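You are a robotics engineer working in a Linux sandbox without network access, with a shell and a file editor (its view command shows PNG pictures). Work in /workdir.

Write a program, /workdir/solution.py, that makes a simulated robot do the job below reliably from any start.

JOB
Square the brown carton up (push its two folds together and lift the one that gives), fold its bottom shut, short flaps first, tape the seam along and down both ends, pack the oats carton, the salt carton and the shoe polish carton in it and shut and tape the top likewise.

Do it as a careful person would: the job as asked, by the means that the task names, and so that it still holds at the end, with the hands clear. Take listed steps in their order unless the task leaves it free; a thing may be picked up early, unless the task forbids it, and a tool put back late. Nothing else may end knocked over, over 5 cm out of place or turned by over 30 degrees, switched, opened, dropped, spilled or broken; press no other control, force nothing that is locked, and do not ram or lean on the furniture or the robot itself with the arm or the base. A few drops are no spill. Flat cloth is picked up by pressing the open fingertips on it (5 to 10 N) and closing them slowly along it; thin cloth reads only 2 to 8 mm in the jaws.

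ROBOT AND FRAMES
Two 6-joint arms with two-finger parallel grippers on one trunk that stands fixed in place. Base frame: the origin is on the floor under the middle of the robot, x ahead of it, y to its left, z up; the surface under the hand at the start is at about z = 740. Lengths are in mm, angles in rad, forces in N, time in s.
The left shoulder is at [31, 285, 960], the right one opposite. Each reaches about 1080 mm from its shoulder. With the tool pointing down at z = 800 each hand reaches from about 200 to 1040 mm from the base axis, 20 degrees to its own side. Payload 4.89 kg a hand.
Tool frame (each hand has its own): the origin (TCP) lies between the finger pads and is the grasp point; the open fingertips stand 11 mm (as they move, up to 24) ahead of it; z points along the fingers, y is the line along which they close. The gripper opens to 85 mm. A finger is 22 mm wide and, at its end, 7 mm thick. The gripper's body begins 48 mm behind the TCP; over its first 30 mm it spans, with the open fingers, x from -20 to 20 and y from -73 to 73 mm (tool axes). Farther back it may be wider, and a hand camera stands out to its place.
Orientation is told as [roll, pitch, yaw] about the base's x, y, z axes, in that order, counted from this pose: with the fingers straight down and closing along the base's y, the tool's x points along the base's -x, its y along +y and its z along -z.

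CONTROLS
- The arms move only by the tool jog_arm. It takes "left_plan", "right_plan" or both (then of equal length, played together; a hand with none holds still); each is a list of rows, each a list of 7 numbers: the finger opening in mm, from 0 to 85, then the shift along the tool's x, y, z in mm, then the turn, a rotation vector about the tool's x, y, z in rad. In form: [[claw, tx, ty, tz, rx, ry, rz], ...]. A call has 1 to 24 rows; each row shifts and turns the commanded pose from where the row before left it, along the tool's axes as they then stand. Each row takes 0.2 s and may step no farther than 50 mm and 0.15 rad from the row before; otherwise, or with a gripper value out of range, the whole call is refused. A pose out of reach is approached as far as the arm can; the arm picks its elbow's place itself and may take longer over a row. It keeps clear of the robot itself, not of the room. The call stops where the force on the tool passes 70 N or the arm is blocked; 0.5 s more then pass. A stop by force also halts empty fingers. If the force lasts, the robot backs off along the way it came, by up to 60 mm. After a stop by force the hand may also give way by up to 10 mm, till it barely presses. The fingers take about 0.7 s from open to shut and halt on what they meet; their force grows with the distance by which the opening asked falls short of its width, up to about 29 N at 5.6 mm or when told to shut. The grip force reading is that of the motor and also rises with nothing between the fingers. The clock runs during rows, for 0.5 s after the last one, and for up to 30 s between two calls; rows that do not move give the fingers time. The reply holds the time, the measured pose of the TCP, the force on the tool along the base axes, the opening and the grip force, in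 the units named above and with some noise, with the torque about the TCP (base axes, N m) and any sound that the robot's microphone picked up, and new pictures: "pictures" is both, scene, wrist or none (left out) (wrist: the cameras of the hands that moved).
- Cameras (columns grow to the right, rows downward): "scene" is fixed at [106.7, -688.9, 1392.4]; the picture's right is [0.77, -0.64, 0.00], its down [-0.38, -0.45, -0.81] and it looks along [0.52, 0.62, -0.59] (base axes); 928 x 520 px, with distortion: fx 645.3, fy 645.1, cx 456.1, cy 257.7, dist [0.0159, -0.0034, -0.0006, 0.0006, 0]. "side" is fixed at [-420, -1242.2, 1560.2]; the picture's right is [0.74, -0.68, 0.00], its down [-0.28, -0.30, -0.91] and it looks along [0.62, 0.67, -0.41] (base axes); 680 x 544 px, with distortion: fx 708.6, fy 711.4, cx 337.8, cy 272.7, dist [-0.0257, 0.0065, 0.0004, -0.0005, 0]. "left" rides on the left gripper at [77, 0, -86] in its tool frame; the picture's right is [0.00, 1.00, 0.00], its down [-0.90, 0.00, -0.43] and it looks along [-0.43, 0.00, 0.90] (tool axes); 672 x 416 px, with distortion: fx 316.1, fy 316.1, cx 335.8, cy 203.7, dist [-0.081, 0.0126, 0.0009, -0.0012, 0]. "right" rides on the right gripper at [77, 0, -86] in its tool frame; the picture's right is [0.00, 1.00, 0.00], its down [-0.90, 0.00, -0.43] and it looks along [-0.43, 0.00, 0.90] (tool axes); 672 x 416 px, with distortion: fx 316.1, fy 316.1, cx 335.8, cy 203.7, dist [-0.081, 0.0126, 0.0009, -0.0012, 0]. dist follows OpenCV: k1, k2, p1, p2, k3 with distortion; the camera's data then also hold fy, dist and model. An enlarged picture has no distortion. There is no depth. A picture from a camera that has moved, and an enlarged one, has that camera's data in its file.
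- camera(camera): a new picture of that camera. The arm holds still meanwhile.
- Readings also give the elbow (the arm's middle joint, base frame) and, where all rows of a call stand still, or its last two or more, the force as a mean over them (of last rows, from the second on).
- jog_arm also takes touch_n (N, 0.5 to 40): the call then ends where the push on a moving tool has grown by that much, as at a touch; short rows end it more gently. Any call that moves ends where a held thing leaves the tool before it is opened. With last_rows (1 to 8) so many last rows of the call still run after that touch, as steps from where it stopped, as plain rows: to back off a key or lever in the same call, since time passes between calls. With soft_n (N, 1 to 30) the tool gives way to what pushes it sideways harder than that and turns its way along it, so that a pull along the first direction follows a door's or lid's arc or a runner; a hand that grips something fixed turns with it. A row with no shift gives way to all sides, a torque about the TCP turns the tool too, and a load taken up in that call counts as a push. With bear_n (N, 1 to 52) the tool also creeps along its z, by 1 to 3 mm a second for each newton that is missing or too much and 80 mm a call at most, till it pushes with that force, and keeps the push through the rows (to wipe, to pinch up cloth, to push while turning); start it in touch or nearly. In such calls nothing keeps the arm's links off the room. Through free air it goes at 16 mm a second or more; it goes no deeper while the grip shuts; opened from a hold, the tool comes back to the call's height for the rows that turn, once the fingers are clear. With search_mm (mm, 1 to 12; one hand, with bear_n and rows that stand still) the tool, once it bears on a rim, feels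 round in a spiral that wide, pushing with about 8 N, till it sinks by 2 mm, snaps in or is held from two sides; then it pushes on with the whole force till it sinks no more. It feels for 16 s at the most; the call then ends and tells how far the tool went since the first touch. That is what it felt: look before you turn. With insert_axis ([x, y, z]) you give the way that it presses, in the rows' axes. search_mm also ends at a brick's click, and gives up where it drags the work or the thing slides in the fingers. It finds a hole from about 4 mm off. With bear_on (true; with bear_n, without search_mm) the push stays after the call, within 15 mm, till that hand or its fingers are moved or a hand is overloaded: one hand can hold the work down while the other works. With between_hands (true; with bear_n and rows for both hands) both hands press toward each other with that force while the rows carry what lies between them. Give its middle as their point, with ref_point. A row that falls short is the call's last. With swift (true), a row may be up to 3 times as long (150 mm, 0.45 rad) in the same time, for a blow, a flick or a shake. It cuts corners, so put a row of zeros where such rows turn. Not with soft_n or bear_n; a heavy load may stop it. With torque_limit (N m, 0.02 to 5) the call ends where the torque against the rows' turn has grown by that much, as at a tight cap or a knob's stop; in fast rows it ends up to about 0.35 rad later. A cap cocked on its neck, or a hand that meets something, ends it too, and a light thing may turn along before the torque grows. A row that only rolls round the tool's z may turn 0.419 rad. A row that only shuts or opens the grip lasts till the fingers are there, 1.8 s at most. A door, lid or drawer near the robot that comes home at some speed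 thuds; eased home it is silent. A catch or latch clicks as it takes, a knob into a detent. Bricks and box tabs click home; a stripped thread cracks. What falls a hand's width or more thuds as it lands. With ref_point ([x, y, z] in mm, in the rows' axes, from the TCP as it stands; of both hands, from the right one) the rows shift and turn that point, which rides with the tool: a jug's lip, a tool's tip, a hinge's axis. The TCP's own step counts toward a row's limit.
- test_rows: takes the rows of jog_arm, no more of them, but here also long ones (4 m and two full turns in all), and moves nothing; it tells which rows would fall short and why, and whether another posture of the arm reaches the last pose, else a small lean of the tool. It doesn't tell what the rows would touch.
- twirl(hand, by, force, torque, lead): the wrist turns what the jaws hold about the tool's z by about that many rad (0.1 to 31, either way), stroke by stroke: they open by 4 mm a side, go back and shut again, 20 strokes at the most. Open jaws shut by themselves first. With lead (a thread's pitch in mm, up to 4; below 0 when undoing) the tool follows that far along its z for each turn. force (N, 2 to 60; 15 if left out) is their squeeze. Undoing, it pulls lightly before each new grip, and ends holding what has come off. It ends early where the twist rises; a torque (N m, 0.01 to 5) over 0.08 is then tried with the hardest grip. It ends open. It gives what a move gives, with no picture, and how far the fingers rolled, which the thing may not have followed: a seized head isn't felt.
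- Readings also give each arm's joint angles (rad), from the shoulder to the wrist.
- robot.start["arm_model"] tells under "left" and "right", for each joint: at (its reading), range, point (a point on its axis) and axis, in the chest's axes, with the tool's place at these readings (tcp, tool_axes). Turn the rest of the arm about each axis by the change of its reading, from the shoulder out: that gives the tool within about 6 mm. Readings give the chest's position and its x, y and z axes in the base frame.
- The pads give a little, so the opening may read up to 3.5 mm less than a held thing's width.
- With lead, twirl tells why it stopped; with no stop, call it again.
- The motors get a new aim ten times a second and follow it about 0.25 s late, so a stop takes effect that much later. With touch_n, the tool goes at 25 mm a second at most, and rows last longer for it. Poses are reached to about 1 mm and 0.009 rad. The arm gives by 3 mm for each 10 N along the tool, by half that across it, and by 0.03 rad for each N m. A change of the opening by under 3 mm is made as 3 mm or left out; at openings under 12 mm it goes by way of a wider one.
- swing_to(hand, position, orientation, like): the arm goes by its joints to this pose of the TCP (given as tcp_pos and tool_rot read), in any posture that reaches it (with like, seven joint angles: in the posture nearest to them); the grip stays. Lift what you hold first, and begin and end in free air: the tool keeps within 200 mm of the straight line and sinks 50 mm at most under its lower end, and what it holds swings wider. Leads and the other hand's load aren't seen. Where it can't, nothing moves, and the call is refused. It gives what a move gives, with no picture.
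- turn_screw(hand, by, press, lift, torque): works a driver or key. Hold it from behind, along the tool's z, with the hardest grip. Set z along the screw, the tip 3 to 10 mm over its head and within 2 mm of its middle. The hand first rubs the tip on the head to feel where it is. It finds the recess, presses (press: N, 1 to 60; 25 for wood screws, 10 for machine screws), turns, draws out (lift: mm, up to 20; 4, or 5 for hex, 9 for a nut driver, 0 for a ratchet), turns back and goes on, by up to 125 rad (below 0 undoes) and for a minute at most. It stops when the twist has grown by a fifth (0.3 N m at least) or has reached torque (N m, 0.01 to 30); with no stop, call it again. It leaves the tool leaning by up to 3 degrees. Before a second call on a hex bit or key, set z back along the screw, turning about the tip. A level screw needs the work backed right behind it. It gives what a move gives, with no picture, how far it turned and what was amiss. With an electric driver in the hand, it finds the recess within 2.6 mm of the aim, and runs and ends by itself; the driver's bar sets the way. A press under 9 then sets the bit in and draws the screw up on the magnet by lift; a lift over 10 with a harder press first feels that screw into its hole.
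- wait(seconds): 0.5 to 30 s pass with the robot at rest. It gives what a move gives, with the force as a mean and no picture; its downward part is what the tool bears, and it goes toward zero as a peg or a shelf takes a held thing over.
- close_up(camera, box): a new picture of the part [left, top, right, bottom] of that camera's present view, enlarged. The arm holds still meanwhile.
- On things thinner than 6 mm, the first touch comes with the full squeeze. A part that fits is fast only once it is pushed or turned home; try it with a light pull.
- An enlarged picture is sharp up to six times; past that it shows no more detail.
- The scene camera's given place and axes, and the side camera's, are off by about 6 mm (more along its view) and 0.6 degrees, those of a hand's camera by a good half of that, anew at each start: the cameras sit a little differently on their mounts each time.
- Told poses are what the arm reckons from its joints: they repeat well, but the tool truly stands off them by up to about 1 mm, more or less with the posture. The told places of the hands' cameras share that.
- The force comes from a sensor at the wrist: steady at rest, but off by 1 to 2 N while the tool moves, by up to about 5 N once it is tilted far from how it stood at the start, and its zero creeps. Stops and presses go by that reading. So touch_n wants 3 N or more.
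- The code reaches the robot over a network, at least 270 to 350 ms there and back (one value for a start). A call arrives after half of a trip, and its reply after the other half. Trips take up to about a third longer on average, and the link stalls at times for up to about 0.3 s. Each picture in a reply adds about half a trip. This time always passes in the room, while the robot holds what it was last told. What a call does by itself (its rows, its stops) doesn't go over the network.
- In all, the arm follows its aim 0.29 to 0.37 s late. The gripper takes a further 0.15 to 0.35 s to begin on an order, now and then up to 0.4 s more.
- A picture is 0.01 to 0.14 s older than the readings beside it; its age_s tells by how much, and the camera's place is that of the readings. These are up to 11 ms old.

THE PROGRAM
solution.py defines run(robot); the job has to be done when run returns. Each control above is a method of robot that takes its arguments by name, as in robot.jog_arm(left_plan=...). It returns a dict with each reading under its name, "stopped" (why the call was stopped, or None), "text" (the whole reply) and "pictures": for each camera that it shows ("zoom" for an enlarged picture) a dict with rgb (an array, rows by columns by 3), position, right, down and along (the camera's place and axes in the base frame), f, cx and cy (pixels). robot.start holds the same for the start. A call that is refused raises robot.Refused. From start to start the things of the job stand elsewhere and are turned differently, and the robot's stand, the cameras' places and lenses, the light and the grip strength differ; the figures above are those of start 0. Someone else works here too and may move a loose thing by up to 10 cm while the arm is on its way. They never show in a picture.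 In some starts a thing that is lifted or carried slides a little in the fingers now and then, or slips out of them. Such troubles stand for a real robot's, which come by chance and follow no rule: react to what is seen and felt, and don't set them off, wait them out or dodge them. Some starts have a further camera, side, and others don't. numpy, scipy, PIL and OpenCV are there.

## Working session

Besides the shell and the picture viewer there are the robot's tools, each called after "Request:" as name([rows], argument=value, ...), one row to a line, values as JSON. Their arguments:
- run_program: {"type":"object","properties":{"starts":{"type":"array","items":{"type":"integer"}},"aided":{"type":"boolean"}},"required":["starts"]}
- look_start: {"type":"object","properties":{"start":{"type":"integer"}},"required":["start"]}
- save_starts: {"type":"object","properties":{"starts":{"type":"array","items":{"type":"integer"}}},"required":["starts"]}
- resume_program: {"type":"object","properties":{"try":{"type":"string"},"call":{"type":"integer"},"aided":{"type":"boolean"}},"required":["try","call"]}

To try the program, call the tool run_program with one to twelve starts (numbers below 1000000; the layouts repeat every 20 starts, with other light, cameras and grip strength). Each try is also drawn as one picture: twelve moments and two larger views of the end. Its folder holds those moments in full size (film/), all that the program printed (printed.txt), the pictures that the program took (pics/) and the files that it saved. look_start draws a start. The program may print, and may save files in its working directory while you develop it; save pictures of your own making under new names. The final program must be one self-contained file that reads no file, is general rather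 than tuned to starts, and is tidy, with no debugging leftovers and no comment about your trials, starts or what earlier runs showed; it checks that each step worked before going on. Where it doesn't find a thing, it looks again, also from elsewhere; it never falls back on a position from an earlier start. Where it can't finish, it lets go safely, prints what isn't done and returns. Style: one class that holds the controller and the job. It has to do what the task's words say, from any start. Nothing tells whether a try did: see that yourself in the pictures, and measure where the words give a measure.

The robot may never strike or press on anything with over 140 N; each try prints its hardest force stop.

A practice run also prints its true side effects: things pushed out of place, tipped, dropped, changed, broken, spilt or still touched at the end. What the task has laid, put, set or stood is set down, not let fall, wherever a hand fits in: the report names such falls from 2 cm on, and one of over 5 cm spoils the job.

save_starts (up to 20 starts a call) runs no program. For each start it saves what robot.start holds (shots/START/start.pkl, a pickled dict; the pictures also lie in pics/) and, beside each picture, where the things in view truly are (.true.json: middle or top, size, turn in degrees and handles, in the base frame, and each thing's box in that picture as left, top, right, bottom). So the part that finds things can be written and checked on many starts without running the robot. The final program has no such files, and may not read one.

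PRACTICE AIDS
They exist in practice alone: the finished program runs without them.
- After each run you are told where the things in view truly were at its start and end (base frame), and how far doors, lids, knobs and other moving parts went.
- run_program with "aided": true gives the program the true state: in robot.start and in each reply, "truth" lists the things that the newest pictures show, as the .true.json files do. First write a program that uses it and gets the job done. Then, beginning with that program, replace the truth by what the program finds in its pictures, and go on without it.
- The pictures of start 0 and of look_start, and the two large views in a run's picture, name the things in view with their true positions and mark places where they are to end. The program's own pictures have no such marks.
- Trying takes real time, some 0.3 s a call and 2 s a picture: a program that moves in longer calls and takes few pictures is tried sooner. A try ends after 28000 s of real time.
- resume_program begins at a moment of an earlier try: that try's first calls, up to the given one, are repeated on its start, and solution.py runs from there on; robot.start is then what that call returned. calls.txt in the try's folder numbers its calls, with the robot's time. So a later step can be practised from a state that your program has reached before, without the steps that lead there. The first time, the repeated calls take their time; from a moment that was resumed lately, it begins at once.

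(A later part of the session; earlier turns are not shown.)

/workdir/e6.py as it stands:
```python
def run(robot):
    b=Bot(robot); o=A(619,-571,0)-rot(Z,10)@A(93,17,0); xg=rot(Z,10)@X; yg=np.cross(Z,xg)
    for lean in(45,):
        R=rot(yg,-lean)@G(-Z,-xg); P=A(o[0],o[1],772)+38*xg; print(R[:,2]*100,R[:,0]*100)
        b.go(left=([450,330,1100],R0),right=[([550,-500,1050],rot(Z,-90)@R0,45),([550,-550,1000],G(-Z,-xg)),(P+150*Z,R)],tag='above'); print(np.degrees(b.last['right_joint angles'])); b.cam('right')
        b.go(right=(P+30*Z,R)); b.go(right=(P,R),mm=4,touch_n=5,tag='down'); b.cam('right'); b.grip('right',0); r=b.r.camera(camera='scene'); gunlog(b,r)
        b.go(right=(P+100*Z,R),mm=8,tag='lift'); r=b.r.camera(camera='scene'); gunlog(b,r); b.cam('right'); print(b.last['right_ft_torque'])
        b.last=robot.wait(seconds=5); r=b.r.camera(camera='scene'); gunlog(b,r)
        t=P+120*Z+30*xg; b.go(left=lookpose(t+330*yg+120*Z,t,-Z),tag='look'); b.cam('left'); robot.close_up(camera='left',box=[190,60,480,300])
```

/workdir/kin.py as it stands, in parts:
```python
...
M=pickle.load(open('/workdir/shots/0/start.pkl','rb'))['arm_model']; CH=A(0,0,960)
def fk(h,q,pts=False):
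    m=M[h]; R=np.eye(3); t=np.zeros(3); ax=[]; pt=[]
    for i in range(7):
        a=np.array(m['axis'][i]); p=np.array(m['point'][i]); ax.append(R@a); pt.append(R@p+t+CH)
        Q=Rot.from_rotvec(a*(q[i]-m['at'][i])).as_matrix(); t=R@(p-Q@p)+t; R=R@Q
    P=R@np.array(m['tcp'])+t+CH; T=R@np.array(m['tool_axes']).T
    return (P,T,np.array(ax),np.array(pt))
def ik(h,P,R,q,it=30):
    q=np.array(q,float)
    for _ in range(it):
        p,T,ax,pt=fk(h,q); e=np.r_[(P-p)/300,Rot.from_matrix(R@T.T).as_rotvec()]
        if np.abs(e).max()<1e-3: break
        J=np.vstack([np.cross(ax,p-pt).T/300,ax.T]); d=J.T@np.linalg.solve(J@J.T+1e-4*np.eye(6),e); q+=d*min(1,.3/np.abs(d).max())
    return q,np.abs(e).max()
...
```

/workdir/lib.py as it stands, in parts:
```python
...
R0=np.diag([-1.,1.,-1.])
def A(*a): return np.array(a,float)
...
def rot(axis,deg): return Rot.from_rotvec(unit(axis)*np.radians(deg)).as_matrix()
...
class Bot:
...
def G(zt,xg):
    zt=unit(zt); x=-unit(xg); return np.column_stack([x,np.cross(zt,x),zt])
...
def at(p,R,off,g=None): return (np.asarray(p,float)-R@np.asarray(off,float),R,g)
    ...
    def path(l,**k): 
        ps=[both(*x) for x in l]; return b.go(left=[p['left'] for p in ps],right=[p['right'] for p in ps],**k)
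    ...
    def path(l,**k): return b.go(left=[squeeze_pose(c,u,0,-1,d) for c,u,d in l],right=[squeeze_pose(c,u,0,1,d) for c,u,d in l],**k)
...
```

View /workdir/tmp/m.png

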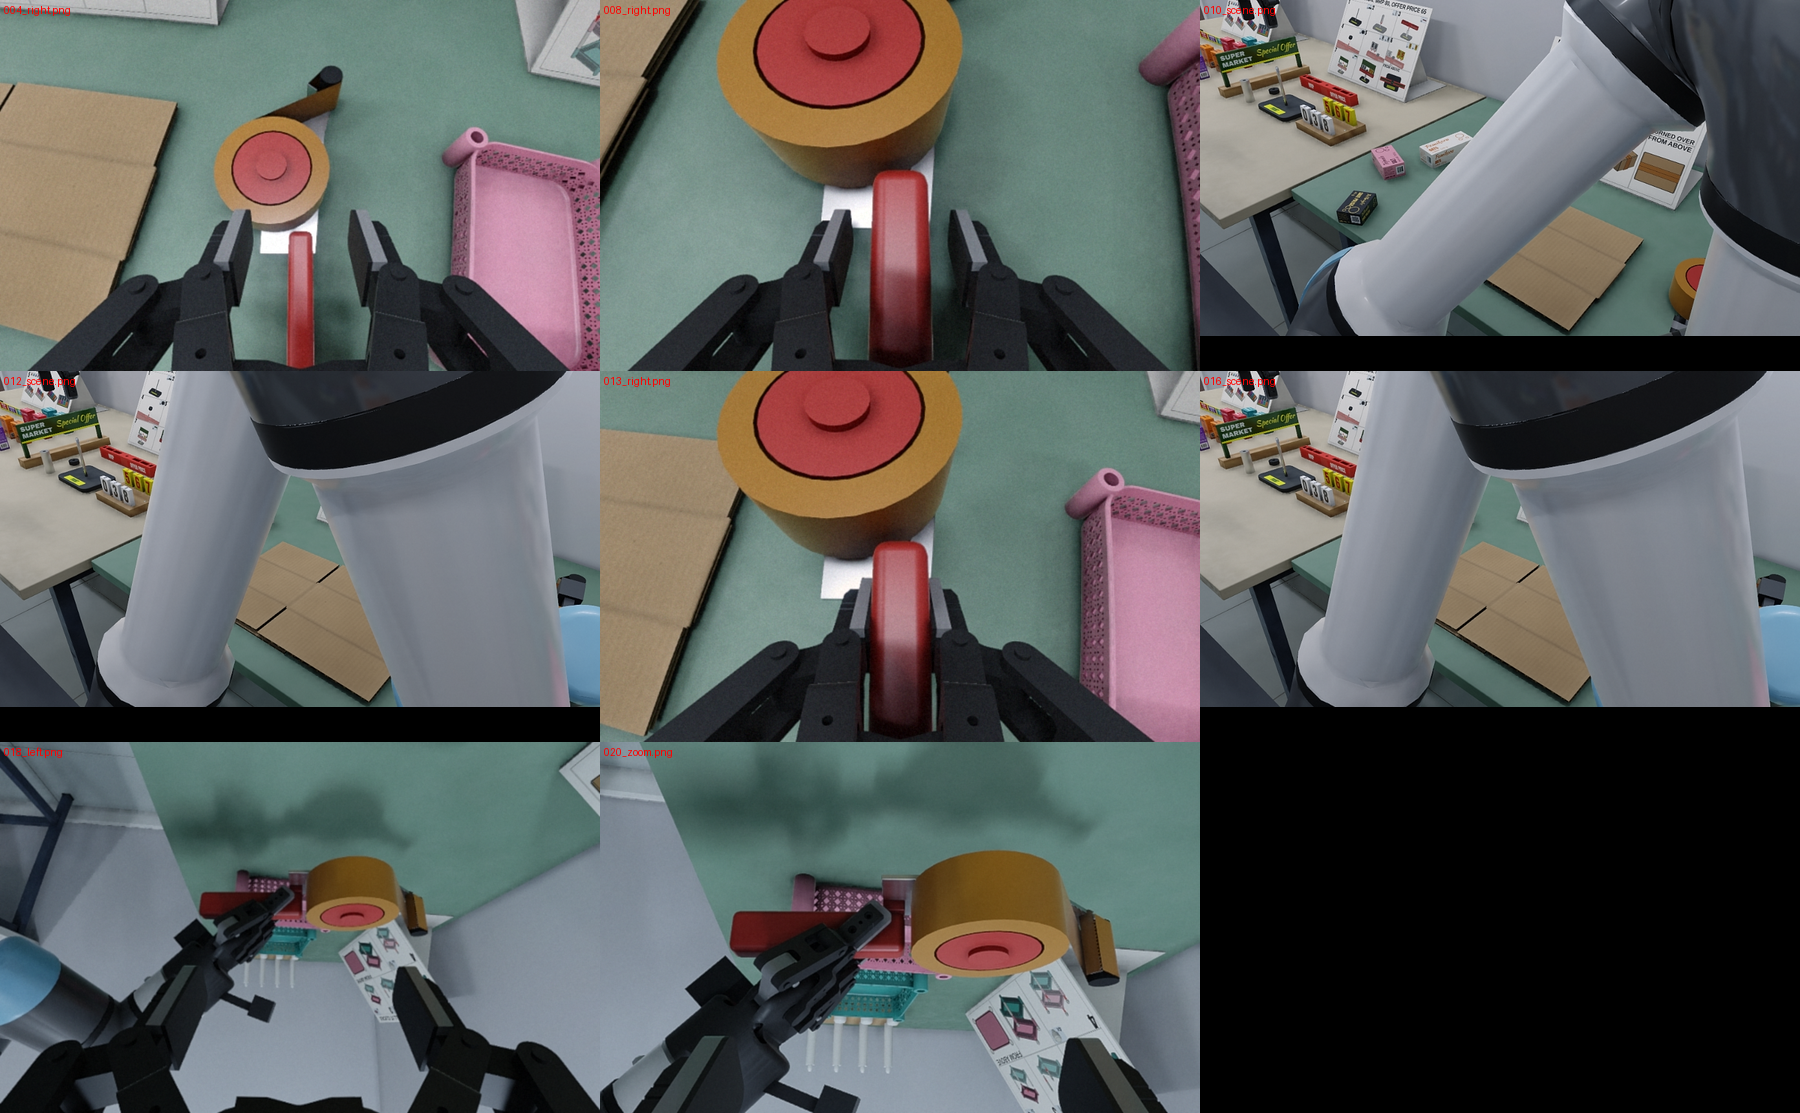

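```bash
cd /workdir
cat >> kin.py <<'E'
def segd(p,q,r,s):
    t=np.linspace(0,1,12)[:,None]; a=p+(q-p)*t; d=s-r; k=np.clip((a-r)@d/max(d@d,1e-9),0,1)[:,None]
    return np.linalg.norm(a-r-k*d,axis=1).min()
def caps(h,q,gun=False):
    P,T,ax,pt=fk(h,q); x,y,z=T.T; wc=pt[6]-100*z; lat=ax[3]*((pt[4]-pt[3])@ax[3]); sh=pt[1]+ax[1]*((pt[3]-pt[1])@ax[1])
    C={'upper':(sh,pt[3],60),'elbow':(pt[3],pt[3]+lat,62),'fore':(pt[3]+lat,pt[4],45),'w12':(pt[4]-(pt[5]-pt[4])*.2,pt[5],48),'w2':(pt[5]+(pt[5]-wc)*.2,wc,48),'w3':(wc-20*z,P-100*z,45),'grip':(P-65*z-50*y,P-65*z+50*y,22),'cam':(P-100*z-35*x,P-105*z+80*x,20),'tip':(P-50*z,P+10*z,15)}
    if gun:
        xg=(x+z)/2**.5; yg=-y; C['handle']=(P-90*xg,P+30*xg,18); C['roll']=(P+89*xg+26*yg,P+90*xg+26*yg,58)
    return C
def gap(a,b): return min((segd(*a[i][:2],*b[j][:2])-a[i][2]-b[j][2],i,j) for i in a for j in b)
def track(h,poses,q):
    P,R=fk(h,q)[:2]; out=[]
    for p in poses:
        P1,R1=np.array(p[0],float),p[1]; rv=Rot.from_matrix(R1@R.T).as_rotvec(); n=int(max(np.linalg.norm(P1-P)/60,np.linalg.norm(rv)/.2,1))
        for k in range(1,n+1): q,e=ik(h,P+(P1-P)*k/n,Rot.from_rotvec(rv*k/n).as_matrix()@R,q); out.append((q,e))
        P,R=P1,R1
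    return out
E
cat > tmp/k2.py <<'E'
import sys; sys.path.insert(0,'/workdir')
from kin import *
def gp(Pr,u,psi):
    p=np.radians(psi); xg=-Z*np.cos(p)+u*np.sin(p); zg=-np.cross(Z,u); yg=np.cross(zg,xg)
    R=np.column_stack([(xg+zg)/2**.5,-yg,(xg-zg)/2**.5]); return (Pr-193*xg+33*yg+2*zg,R)
xg=rot(Z,10)@X; Rg=rot(np.cross(Z,xg),-45)@G(-Z,-xg)
q0=track('right',[([550,-500,1050],rot(Z,-90)@R0),([600,-580,1050],G(-Z,-xg)),([600,-580,1000],Rg)],np.array(M['right']['at']))[-1][0]
for az in(-90,-70,-45,-20,0,20):
  for c in(A(575,-220,0),A(670,-285,0),A(665,-120,0),A(580,-120,0)):
    u=rot(Z,az)@X; v=np.cross(Z,u); o=''
    for top in(929,845):
        ps=[gp(c+170*u+(top+30)*Z,u,0),gp(c+136*u+(top-55)*Z,u,-5),gp(c+136*u+(top+15)*Z,u,-5),gp(c+40*u+(top+14)*Z,u,0),gp(c-120*u+(top+14)*Z,u,0),gp(c-140*u+(top-15)*Z,u,58),gp(c-136*u+(top-55)*Z,u,58),gp(c-170*u+(top-55)*Z,u,30)]
        qq=track('right',ps[:1],q0)[-1][0]; tr=track('right',ps,qq); Q=np.degrees([t[0] for t in tr]); e=max(t[1] for t in tr)
        RL=rot(v,-25)@G(-Z,u); RH=rot(u,-30)@G(-Z,-v)
        l1=track('left',[at(c-75*u+top*Z,RL,A(11,0,10))],np.array(M['left']['at']))[-1]; l2=track('left',[at(c+40*u+55*v+(top+30)*Z,RH,A(11,0,24))],l1[0])[-1]
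        q40=track('right',ps[3:4],qq)[-1][0]; g1=gap(caps('left',l1[0]),caps('right',q40,1)); g2=min(gap(caps('left',l2[0]),caps('right',t[0],1)) for t in track('right',ps[4:],track('right',ps[4:5],q40)[-1][0]))
        low=min(min(k[0][2],k[1][2])-k[2] for t in tr for k in caps('right',t[0]).values())
        o+=' | e%d el %3d-%3d q5 %4d..%4d q6 %4d..%4d q7 %4d..%4d low %3d Lel %3d g %3d %3d'%(e>5e-3 or l2[1]>5e-3,Q[:,3].min(),Q[:,3].max(),Q[:,4].min(),Q[:,4].max(),Q[:,5].min(),Q[:,5].max(),Q[:,6].min(),Q[:,6].max(),low,np.degrees(l2[0][3]),g1[0],g2[0])
    print(az,c[:2].astype(int),o)
E
python3 tmp/k2.py
```

```text
-90 [ 575 -220]  | e1 el  78-134 q5  111.. 163 q6   70.. 157 q7  -17..  26 low 900 Lel   0 g 100 -100 | e1 el  82-141 q5  121.. 181 q6   70.. 157 q7  -17..  26 low 880 Lel -15 g 100 -84
-90 [ 670 -285]  | e1 el  80-121 q5  138.. 164 q6   68.. 156 q7  -19..   8 low 900 Lel -12 g 100 -89 | e1 el  83-126 q5  147.. 178 q6   68.. 156 q7  -19..   8 low 880 Lel  -1 g 100 -87
-90 [ 665 -120]  | e1 el  43-120 q5   97.. 169 q6   83.. 157 q7   -3..  25 low 900 Lel  -8 g 100 -87 | e1 el  48-126 q5  106.. 183 q6   83.. 157 q7   -3..  25 low 880 Lel   0 g 100 -103
-90 [ 580 -120]  | e1 el  54-132 q5   89.. 168 q6   82.. 157 q7   -4..  38 low 900 Lel   6 g 100 -98 | e1 el  59-138 q5   98.. 185 q6   82.. 157 q7   -4..  38 low 880 Lel  -5 g 100 -98
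-70 [ 575 -220]  | e1 el 105-123 q5  142.. 167 q6   57.. 154 q7  324.. 359 low 900 Lel -14 g 100 -24 | e1 el 107-130 q5  156.. 178 q6   57.. 154 q7  324.. 359 low 880 Lel -10 g 100 -20
-70 [ 670 -285]  | e1 el  99-114 q5  141.. 186 q6   55.. 146 q7  322.. 347 low 900 Lel  -7 g 100 -83 | e1 el 107-121 q5  153.. 196 q6   55.. 146 q7  322.. 347 low 875 Lel  13 g 100 -74
-70 [ 665 -120]  | e1 el  80-110 q5  149.. 161 q6   66.. 153 q7  338.. 362 low 900 Lel  -4 g 100 -65 | e1 el  82-115 q5  162.. 174 q6   66.. 153 q7  338.. 362 low 880 Lel   8 g 100 -60
-70 [ 580 -120]  | e0 el  87-122 q5  143.. 162 q6   65.. 156 q7  336.. 366 low 900 Lel  10 g 100 -44 | e0 el  90-128 q5  153.. 177 q6   65.. 156 q7  336.. 366 low 880 Lel  29 g 100 -26
-45 [ 575 -220]  | e0 el  97-136 q5  124.. 210 q6   47.. 137 q7  301.. 333 low 900 Lel  28 g 100  25 | e0 el 105-141 q5  136.. 225 q6   47.. 137 q7  301.. 333 low 862 Lel  39 g 100  25
-45 [ 670 -285]  | e1 el  79-137 q5  117.. 220 q6   47.. 121 q7  298.. 322 low 900 Lel  10 g 100 -13 | e1 el  87-140 q5  129.. 236 q6   47.. 121 q7  298.. 322 low 854 Lel  -8 g 100  -3
-45 [ 665 -120]  | e0 el  83-116 q5  132.. 202 q6   52.. 135 q7  315.. 336 low 900 Lel  12 g 100  25 | e0 el  90-120 q5  143.. 213 q6   52.. 135 q7  315.. 336 low 861 Lel  29 g 100  25
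-45 [ 580 -120]  | e0 el  97-122 q5  134.. 198 q6   51.. 142 q7  313.. 341 low 900 Lel  49 g 100  25 | e0 el 105-128 q5  146.. 210 q6   51.. 142 q7  313.. 341 low 867 Lel  57 g 100  25
-20 [ 575 -220]  | e0 el  76-165 q5   98.. 235 q6   44..  90 q7  277.. 295 low 900 Lel  59 g 100  25 | e0 el  85-168 q5  110.. 281 q6   44..  90 q7  277.. 295 low 851 Lel  65 g 100  25
-20 [ 670 -285]  | e1 el  53-166 q5   87.. 228 q6   44..  57 q7  273.. 279 low 900 Lel  -7 g 100  24 | e0 el  64-168 q5   98.. 279 q6   44..  57 q7  273.. 279 low 855 Lel  23 g 100  25
-20 [ 665 -120]  | e0 el  57-144 q5  103.. 227 q6   45..  98 q7  290.. 307 low 900 Lel  53 g 100  25 | e0 el  67-144 q5  114.. 246 q6   45..  98 q7  290.. 307 low 851 Lel  60 g 100  25
-20 [ 580 -120]  | e0 el  76-148 q5  109.. 228 q6   45.. 110 q7  289.. 312 low 900 Lel  72 g 100  25 | e0 el  85-151 q5  120.. 250 q6   45.. 110 q7  289.. 312 low 852 Lel  78 g 100  25
0 [ 575 -220]  | e1 el  57-148 q5    1..  95 q6   28..  46 q7  123.. 258 low 900 Lel  75 g 100  25 | e1 el  68-161 q5  -18.. 111 q6   25..  99 q7  123.. 258 low 809 Lel  80 g 100  25
0 [ 670 -285]  | e0 el  21-151 q5   52.. 101 q6   27..  48 q7  161.. 253 low 900 Lel  43 g 100  25 | e0 el  40-163 q5   68.. 118 q6   27..  48 q7  161.. 253 low 880 Lel  50 g 100  25
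0 [ 665 -120]  | e0 el  26-162 q5   73.. 219 q6   42..  45 q7  268.. 269 low 900 Lel  71 g 100  25 | e0 el  42-164 q5   87.. 259 q6   42..  45 q7  268.. 269 low 862 Lel  76 g 100  25
0 [ 580 -120]  | e0 el  56-173 q5   85.. 201 q6   40..  45 q7  266.. 269 low 900 Lel  86 g 100  25 | e1 el  66-201 q5   96.. 343 q6   41..  45 q7  266.. 269 low 732 Lel  91 g 100  25
20 [ 575 -220]  | e0 el  36-144 q5   34..  69 q6   45..  57 q7  128.. 241 low 900 Lel  85 g 100  25 | e0 el  51-155 q5   50..  83 q6   45..  57 q7  128.. 241 low 880 Lel  90 g 100  25
20 [ 670 -285]  | e1 el -134- -7 q5  -84..  34 q6   42..  56 q7  139.. 236 low 762 Lel  59 g  63  25 | e1 el -26-141 q5   31..  85 q6   42..  56 q7  139.. 236 low 880 Lel  64 g 100  25
20 [ 665 -120]  | e1 el -147-  0 q5  -76..  48 q6   25..  49 q7  171.. 249 low 801 Lel  83 g 100  25 | e1 el -20-156 q5   44.. 119 q6   25..  49 q7  171.. 249 low 880 Lel  88 g 100  25
20 [ 580 -120]  | e0 el  29-148 q5   36..  89 q6   33..  49 q7  143.. 250 low 900 Lel  96 g 100  25 | e0 el  45-160 q5   51.. 104 q6   33..  49 q7  143.. 250 low 880 Lel 101 g 100  25
```

```bash
cd /workdir; ls; cat lib.py
```

```text
cam.py
e1.py
e2.py
e3.py
e4.py
e5.py
e6.py
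e_sq.py
kin.py
lib.py
mk.sh
mont.py
pics
runs
shots
solution.py
start0
tmp
import numpy as np, cv2, pickle
from scipy.spatial.transform import Rotation as Rot, Slerp
R0=np.diag([-1.,1.,-1.])
def A(*a): return np.array(a,float)
def unit(v): v=np.asarray(v,float); return v/np.linalg.norm(v)
def rpy2R(r): return Rot.from_euler('xyz',r).as_matrix()@R0
def R2rpy(R): return Rot.from_matrix(R@R0).as_euler('xyz')
def rot(axis,deg): return Rot.from_rotvec(unit(axis)*np.radians(deg)).as_matrix()
def frame(z,y):
    z=unit(z); y=np.asarray(y,float); y=unit(y-z*(y@z)); return np.column_stack([np.cross(y,z),y,z])
X,Y,Z=np.eye(3)
np.set_printoptions(precision=1,suppress=True,linewidth=200)
class Bot:
    def __init__(s,robot):
        s.r=robot; s.last=robot.start; s.n=0
        s.cmd={h:s.meas(h) for h in('left','right')}
        s.gap={h:min(85,max(0,s.last[h+'_finger_gap'])) for h in('left','right')}
    def meas(s,h): return np.array(s.last[h+'_tcp_pos'],float),rpy2R(s.last[h+'_tool_rot'])
    def sync(s):
        for h in s.cmd: s.cmd[h]=s.meas(h)
    def force(s,h): return np.array(s.last[h+'_ft_force'],float)
    def rows(s,paths,mm,rad):
        cur={h:s.cmd[h] for h in paths}; out={h:[] for h in paths}; poses={h:[] for h in paths}
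        for i in range(max(len(p) for p in paths.values())):
            tg={}; n=1
            for h,p in paths.items():
                w=p[min(i,len(p)-1)]
                P=cur[h][0] if w[0] is None else np.array(w[0],float); R=cur[h][1] if w[1] is None else w[1]
                if len(w)>2 and w[2] is not None: s.gap[h]=w[2]
                rv=Rot.from_matrix(cur[h][1].T@R).as_rotvec(); tg[h]=(P,R,rv)
                n=max(n,int(np.ceil(np.linalg.norm(P-cur[h][0])/mm-1e-6)),int(np.ceil(np.linalg.norm(rv)/rad-1e-6)))
            for h in paths:
                P,R,rv=tg[h]; d=(P-cur[h][0])/n; Rc=cur[h][1]; Pc=cur[h][0]; dR=Rot.from_rotvec(rv/n).as_matrix()
                for k in range(n):
                    out[h].append([float(s.gap[h]),*map(float,Rc.T@d),*map(float,rv/n)]); Rc=Rc@dR; Pc=Pc+d; poses[h].append((Pc,Rc))
                cur[h]=(P,R)
        return out,poses
    def go(s,left=None,right=None,mm=40,rad=0.14,pics=None,tag='',**kw):
        paths={h:(p if isinstance(p,list) else [p]) for h,p in(('left',left),('right',right)) if p is not None}
        rows,poses=s.rows(paths,mm,rad); n=len(next(iter(rows.values())))
        for i in range(0,n,24):
            a={h+'_plan':r[i:i+24] for h,r in rows.items()}
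            if pics and i+24>=n: a['pictures']=pics
            s.last=s.r.jog_arm(**a,**kw)
            for h in paths: s.cmd[h]=poses[h][min(n,i+24)-1]
            if s.last['stopped'] or any(k in kw for k in('bear_n','soft_n')):
                for h in paths: s.cmd[h]=s.meas(h)
            if s.last['stopped']: break
        s.log(tag,paths)
        return s.last['stopped']
    def log(s,tag,hs=('left','right')):
        t=f"[{s.last['time_s']:.1f}] {tag}"
        for h in hs:
            P,R=s.meas(h); e=np.degrees(Rot.from_matrix(R@s.cmd[h][1].T).as_rotvec())
            t+=f" | {h[0]} {P} err {P-s.cmd[h][0]} {np.linalg.norm(e):.1f}d F {s.force(h)} gap {s.last[h+'_finger_gap']}"
        if s.last['stopped']: t+=' STOP '+str(s.last['stopped'])[:70]
        for k in s.last:
            if 'sound' in k or 'heard' in k: t+=f' {k}: {s.last[k]}'
        print(t)
    def grip(s,h,g):
        s.gap[h]=g; s.last=s.r.jog_arm(**{h+'_plan':[[g,0,0,0,0,0,0]]}); s.log(f'grip {g}',[h])
    def cam(s,c):
        r=s.r.camera(camera=c); s.lastcam=r; return r['pictures'][c]
    def truth(s,r=None):
        r=r or s.last; t=r.get('truth') or []
        if isinstance(t,dict): t=t['things']
        return {x['name']:x for x in t}
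def G(zt,xg):
    zt=unit(zt); x=-unit(xg); return np.column_stack([x,np.cross(zt,x),zt])
def lookpose(pos,target,top):
    al=unit(A(*target)-A(*pos)); r=unit(np.cross(-A(*top),al)); d=np.cross(al,r)
    Ct=np.column_stack([A(0,1,0),unit([-.9,0,-.43]),unit([-.43,0,.9])]); R=np.column_stack([r,d,al])@Ct.T
    return A(*pos)-R@A(77,0,-86),R
def about(pose,c,axis,deg):
    Q=rot(axis,deg); return (c+Q@(pose[0]-c),Q@pose[1])
def gunlog(b,r=None):
    t=b.truth(r).get('red tape gun')
    if t: print('   gun',t['centre'],t['yaw'],t['tilt'],t.get('handles'))
def tipz(g): return 24-(57-np.sqrt(57**2-(g/2-5)**2))
def at(p,R,off,g=None): return (np.asarray(p,float)-R@np.asarray(off,float),R,g)
SH={'right wall':'rw','back wall':'bw','left wall':'lw'}
def clog(b,r=None):
    T=b.truth(r); o='   '
    t=T.get('brown carton')
    if t: o+=f"C {t['centre']} y{t['yaw']} t{t['tilt']} "
    for n in sorted(T):
        if n.startswith('brown carton ') and 'now' in T[n]:
            w=n.split()[2:]; o+=''.join(x[0] for x in w[:2])+f"={T[n]['now']:.1f} "
    print(o)
def cpose(b,r=None):
    """centre of wall box, u (to right wall), w (to bottom), n (front->back)"""
    T=b.truth(r); g=lambda n:T.get('brown carton'+n); ws=[];us=[]
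    for s in('front','back','left','right'):
        for e,sg in(('bottom',1),('top',-1)):
            f=g(f' {s} {e} flap')
            if f and g(f' {s} wall' if s!='front' else ''): ws.append(sg*(A(*f['pivot'])-g(f' {s} wall' if s!='front' else '')['centre']))
    w=unit(np.sum(ws,0))
    if g(' left wall') and g(' right wall'):
        l,r_=A(*g(' left wall')['centre']),A(*g(' right wall')['centre']); c=(l+r_)/2; u=unit(r_-l)
    else:
        f,k=A(*g('')['centre']),A(*g(' back wall')['centre']); c=(f+k)/2; u=unit(np.cross(unit(k-f),w))*-1
    return c,u,w
def peek(b,cam='scene'):
    r=b.r.camera(camera=cam); clog(b,r); return r
def squeeze_pose(c,u,al,side,d,beta=35,g=85):
    r=rot(u,al)@Z; o=u*side; bt=np.radians(beta)
    z=-(np.cos(bt)*r+np.sin(bt)*o); x=np.cos(bt)*o-np.sin(bt)*r
    R=np.column_stack([x,np.cross(z,x),z]); return at(c+o*d,R,A(-11,0,tipz(g)),g)
def turn(b,c,u,h0,h1,a0=50,sq=119,end=None):
    """turn the carton by 90 deg about u. h0,h1: half heights below the centre before and after"""
    both=lambda c,al,d: dict(left=squeeze_pose(c,u,al,-1,d),right=squeeze_pose(c,u,al,1,d))
    def path(l,**k): 
        ps=[both(*x) for x in l]; return b.go(left=[p['left'] for p in ps],right=[p['right'] for p in ps],**k)
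    path([(c+150*Z,a0,165),(c,a0,150)],tag='beside')
    path([(c,a0,135)],mm=8); path([(c,a0,sq)],mm=3,tag='squeeze'); peek(b)
    l=[]
    for f in range(0,91,6):
        z=740+h0*np.cos(np.radians(f))+h1*np.sin(np.radians(f))+8
        l.append((A(c[0],c[1],z),a0-f,sq))
    path(l,tag='turned'); peek(b)
    c=A(c[0],c[1],740+h1); path([(c,a0-90,sq)],mm=3,tag='down'); path([(c,a0-90,135)],mm=3); path([(c,a0-90,165),(c+100*Z,0,200)],tag='off')
def carry(b,c,u,c2,u2,sq=119):
    def path(l,**k): return b.go(left=[squeeze_pose(c,u,0,-1,d) for c,u,d in l],right=[squeeze_pose(c,u,0,1,d) for c,u,d in l],**k)
    path([(c+120*Z,u,175),(c,u,150)]); path([(c,u,135)],mm=8); path([(c,u,sq)],mm=3,tag='squeeze')
    a=np.degrees(np.arctan2(np.cross(u,u2)[2],u@u2))
    path([(c+(c2-c)*f+6*Z,rot(Z,a*f)@u,sq) for f in np.linspace(0,1,11)]+[(c2,u2,sq)],tag='carried')
    path([(c2,u2,135)],mm=3); path([(c2,u2,165),(c2+170*Z,u2,185)])
def short_pose(c,u,side,a,r=62):
    o=u*side; R=G(-Z,-o); h=c+o*122+46*Z; d=np.cos(np.radians(a))*Z-np.sin(np.radians(a))*o; n=np.sin(np.radians(a))*Z+np.cos(np.radians(a))*o
    if a<=90: return at(h+r*d+2*n,R,A(-11,0,24),0)
    return at(h+(r-15)*d+2*n,R,A(11,0,24),0)
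def long_pose(c,u,side,a,r=60,tilt=30):
    o=np.cross(Z,u)*side; R=rot(np.cross(Z,o),tilt)@G(-Z,-o); h=c+o*86.5+50.5*Z
    d=np.cos(np.radians(a))*Z-np.sin(np.radians(a))*o; n=np.sin(np.radians(a))*Z+np.cos(np.radians(a))*o
    k=min((A(-11,0,24),A(11,0,24)),key=lambda p:(R@p)@n)
    mid=h+r*d; off=(R@(k-A(0,0,24)))@n
    return at(mid+(2-off)*n,R,A(0,0,24),0)
def flap_pt(c,o,hw,hz,a,r):
    a=np.radians(a); return c+o*hw+hz*Z+r*(np.cos(a)*Z-np.sin(a)*o)+2*(np.sin(a)*Z+np.cos(a)*o)
def first_pose(c,o,hw,hz,a,r,tilt=40,lift=0):
    """closed fingers, leaning outward, camera outward; pushes with the lower-inner tip edge"""
    t=np.radians(tilt); R=G(-np.cos(t)*Z-np.sin(t)*o,-(np.cos(t)*o-np.sin(t)*Z))
    n=np.sin(np.radians(a))*Z+np.cos(np.radians(a))*o
    k=min(-11*R[:,0]@n,11*R[:,0]@n)
    return at(flap_pt(c,o,hw,hz,a,r)+(lift-k)*n,R,A(0,0,24),0)
def second_pose(c,o,hw,hz,a,r,R,lift=0):
    """open jaws, closing axis along o; the outer finger's inner tip edge pushes"""
    s=np.sign(R[:,1]@o); n=np.sin(np.radians(a))*Z+np.cos(np.radians(a))*o
    return at(flap_pt(c,o,hw,hz,a,r)+lift*n,R,A(0,s*42.5,10),85)
def edge_pose(c,o,hw,hz,a,L=86,tilt=25,lift=0):
    t=np.radians(tilt); R=G(-np.cos(t)*Z-np.sin(t)*o,-(np.cos(t)*o-np.sin(t)*Z))
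    return at(flap_pt(c,o,hw,hz,a,L)+lift*Z,R,A(0,0,24),0)
def gun_pose(Pr,u,psi,g=0):
    p=np.radians(psi); xg=-Z*np.cos(p)+u*np.sin(p); R=G(np.cross(Z,u),xg); return at(Pr,R,A(-185,-33,3),g)
def gun_pick_path(o,yaw):
    xg=rot(Z,yaw)@X; yg=np.cross(Z,xg); P=A(o[0],o[1],772)+46*xg; R=G(-Z,xg); piv=A(o[0],o[1],740)+231*xg-45*yg
    return (P,R),[about((P,R),piv,xg,a) for a in range(5,61,5)],piv,xg
```

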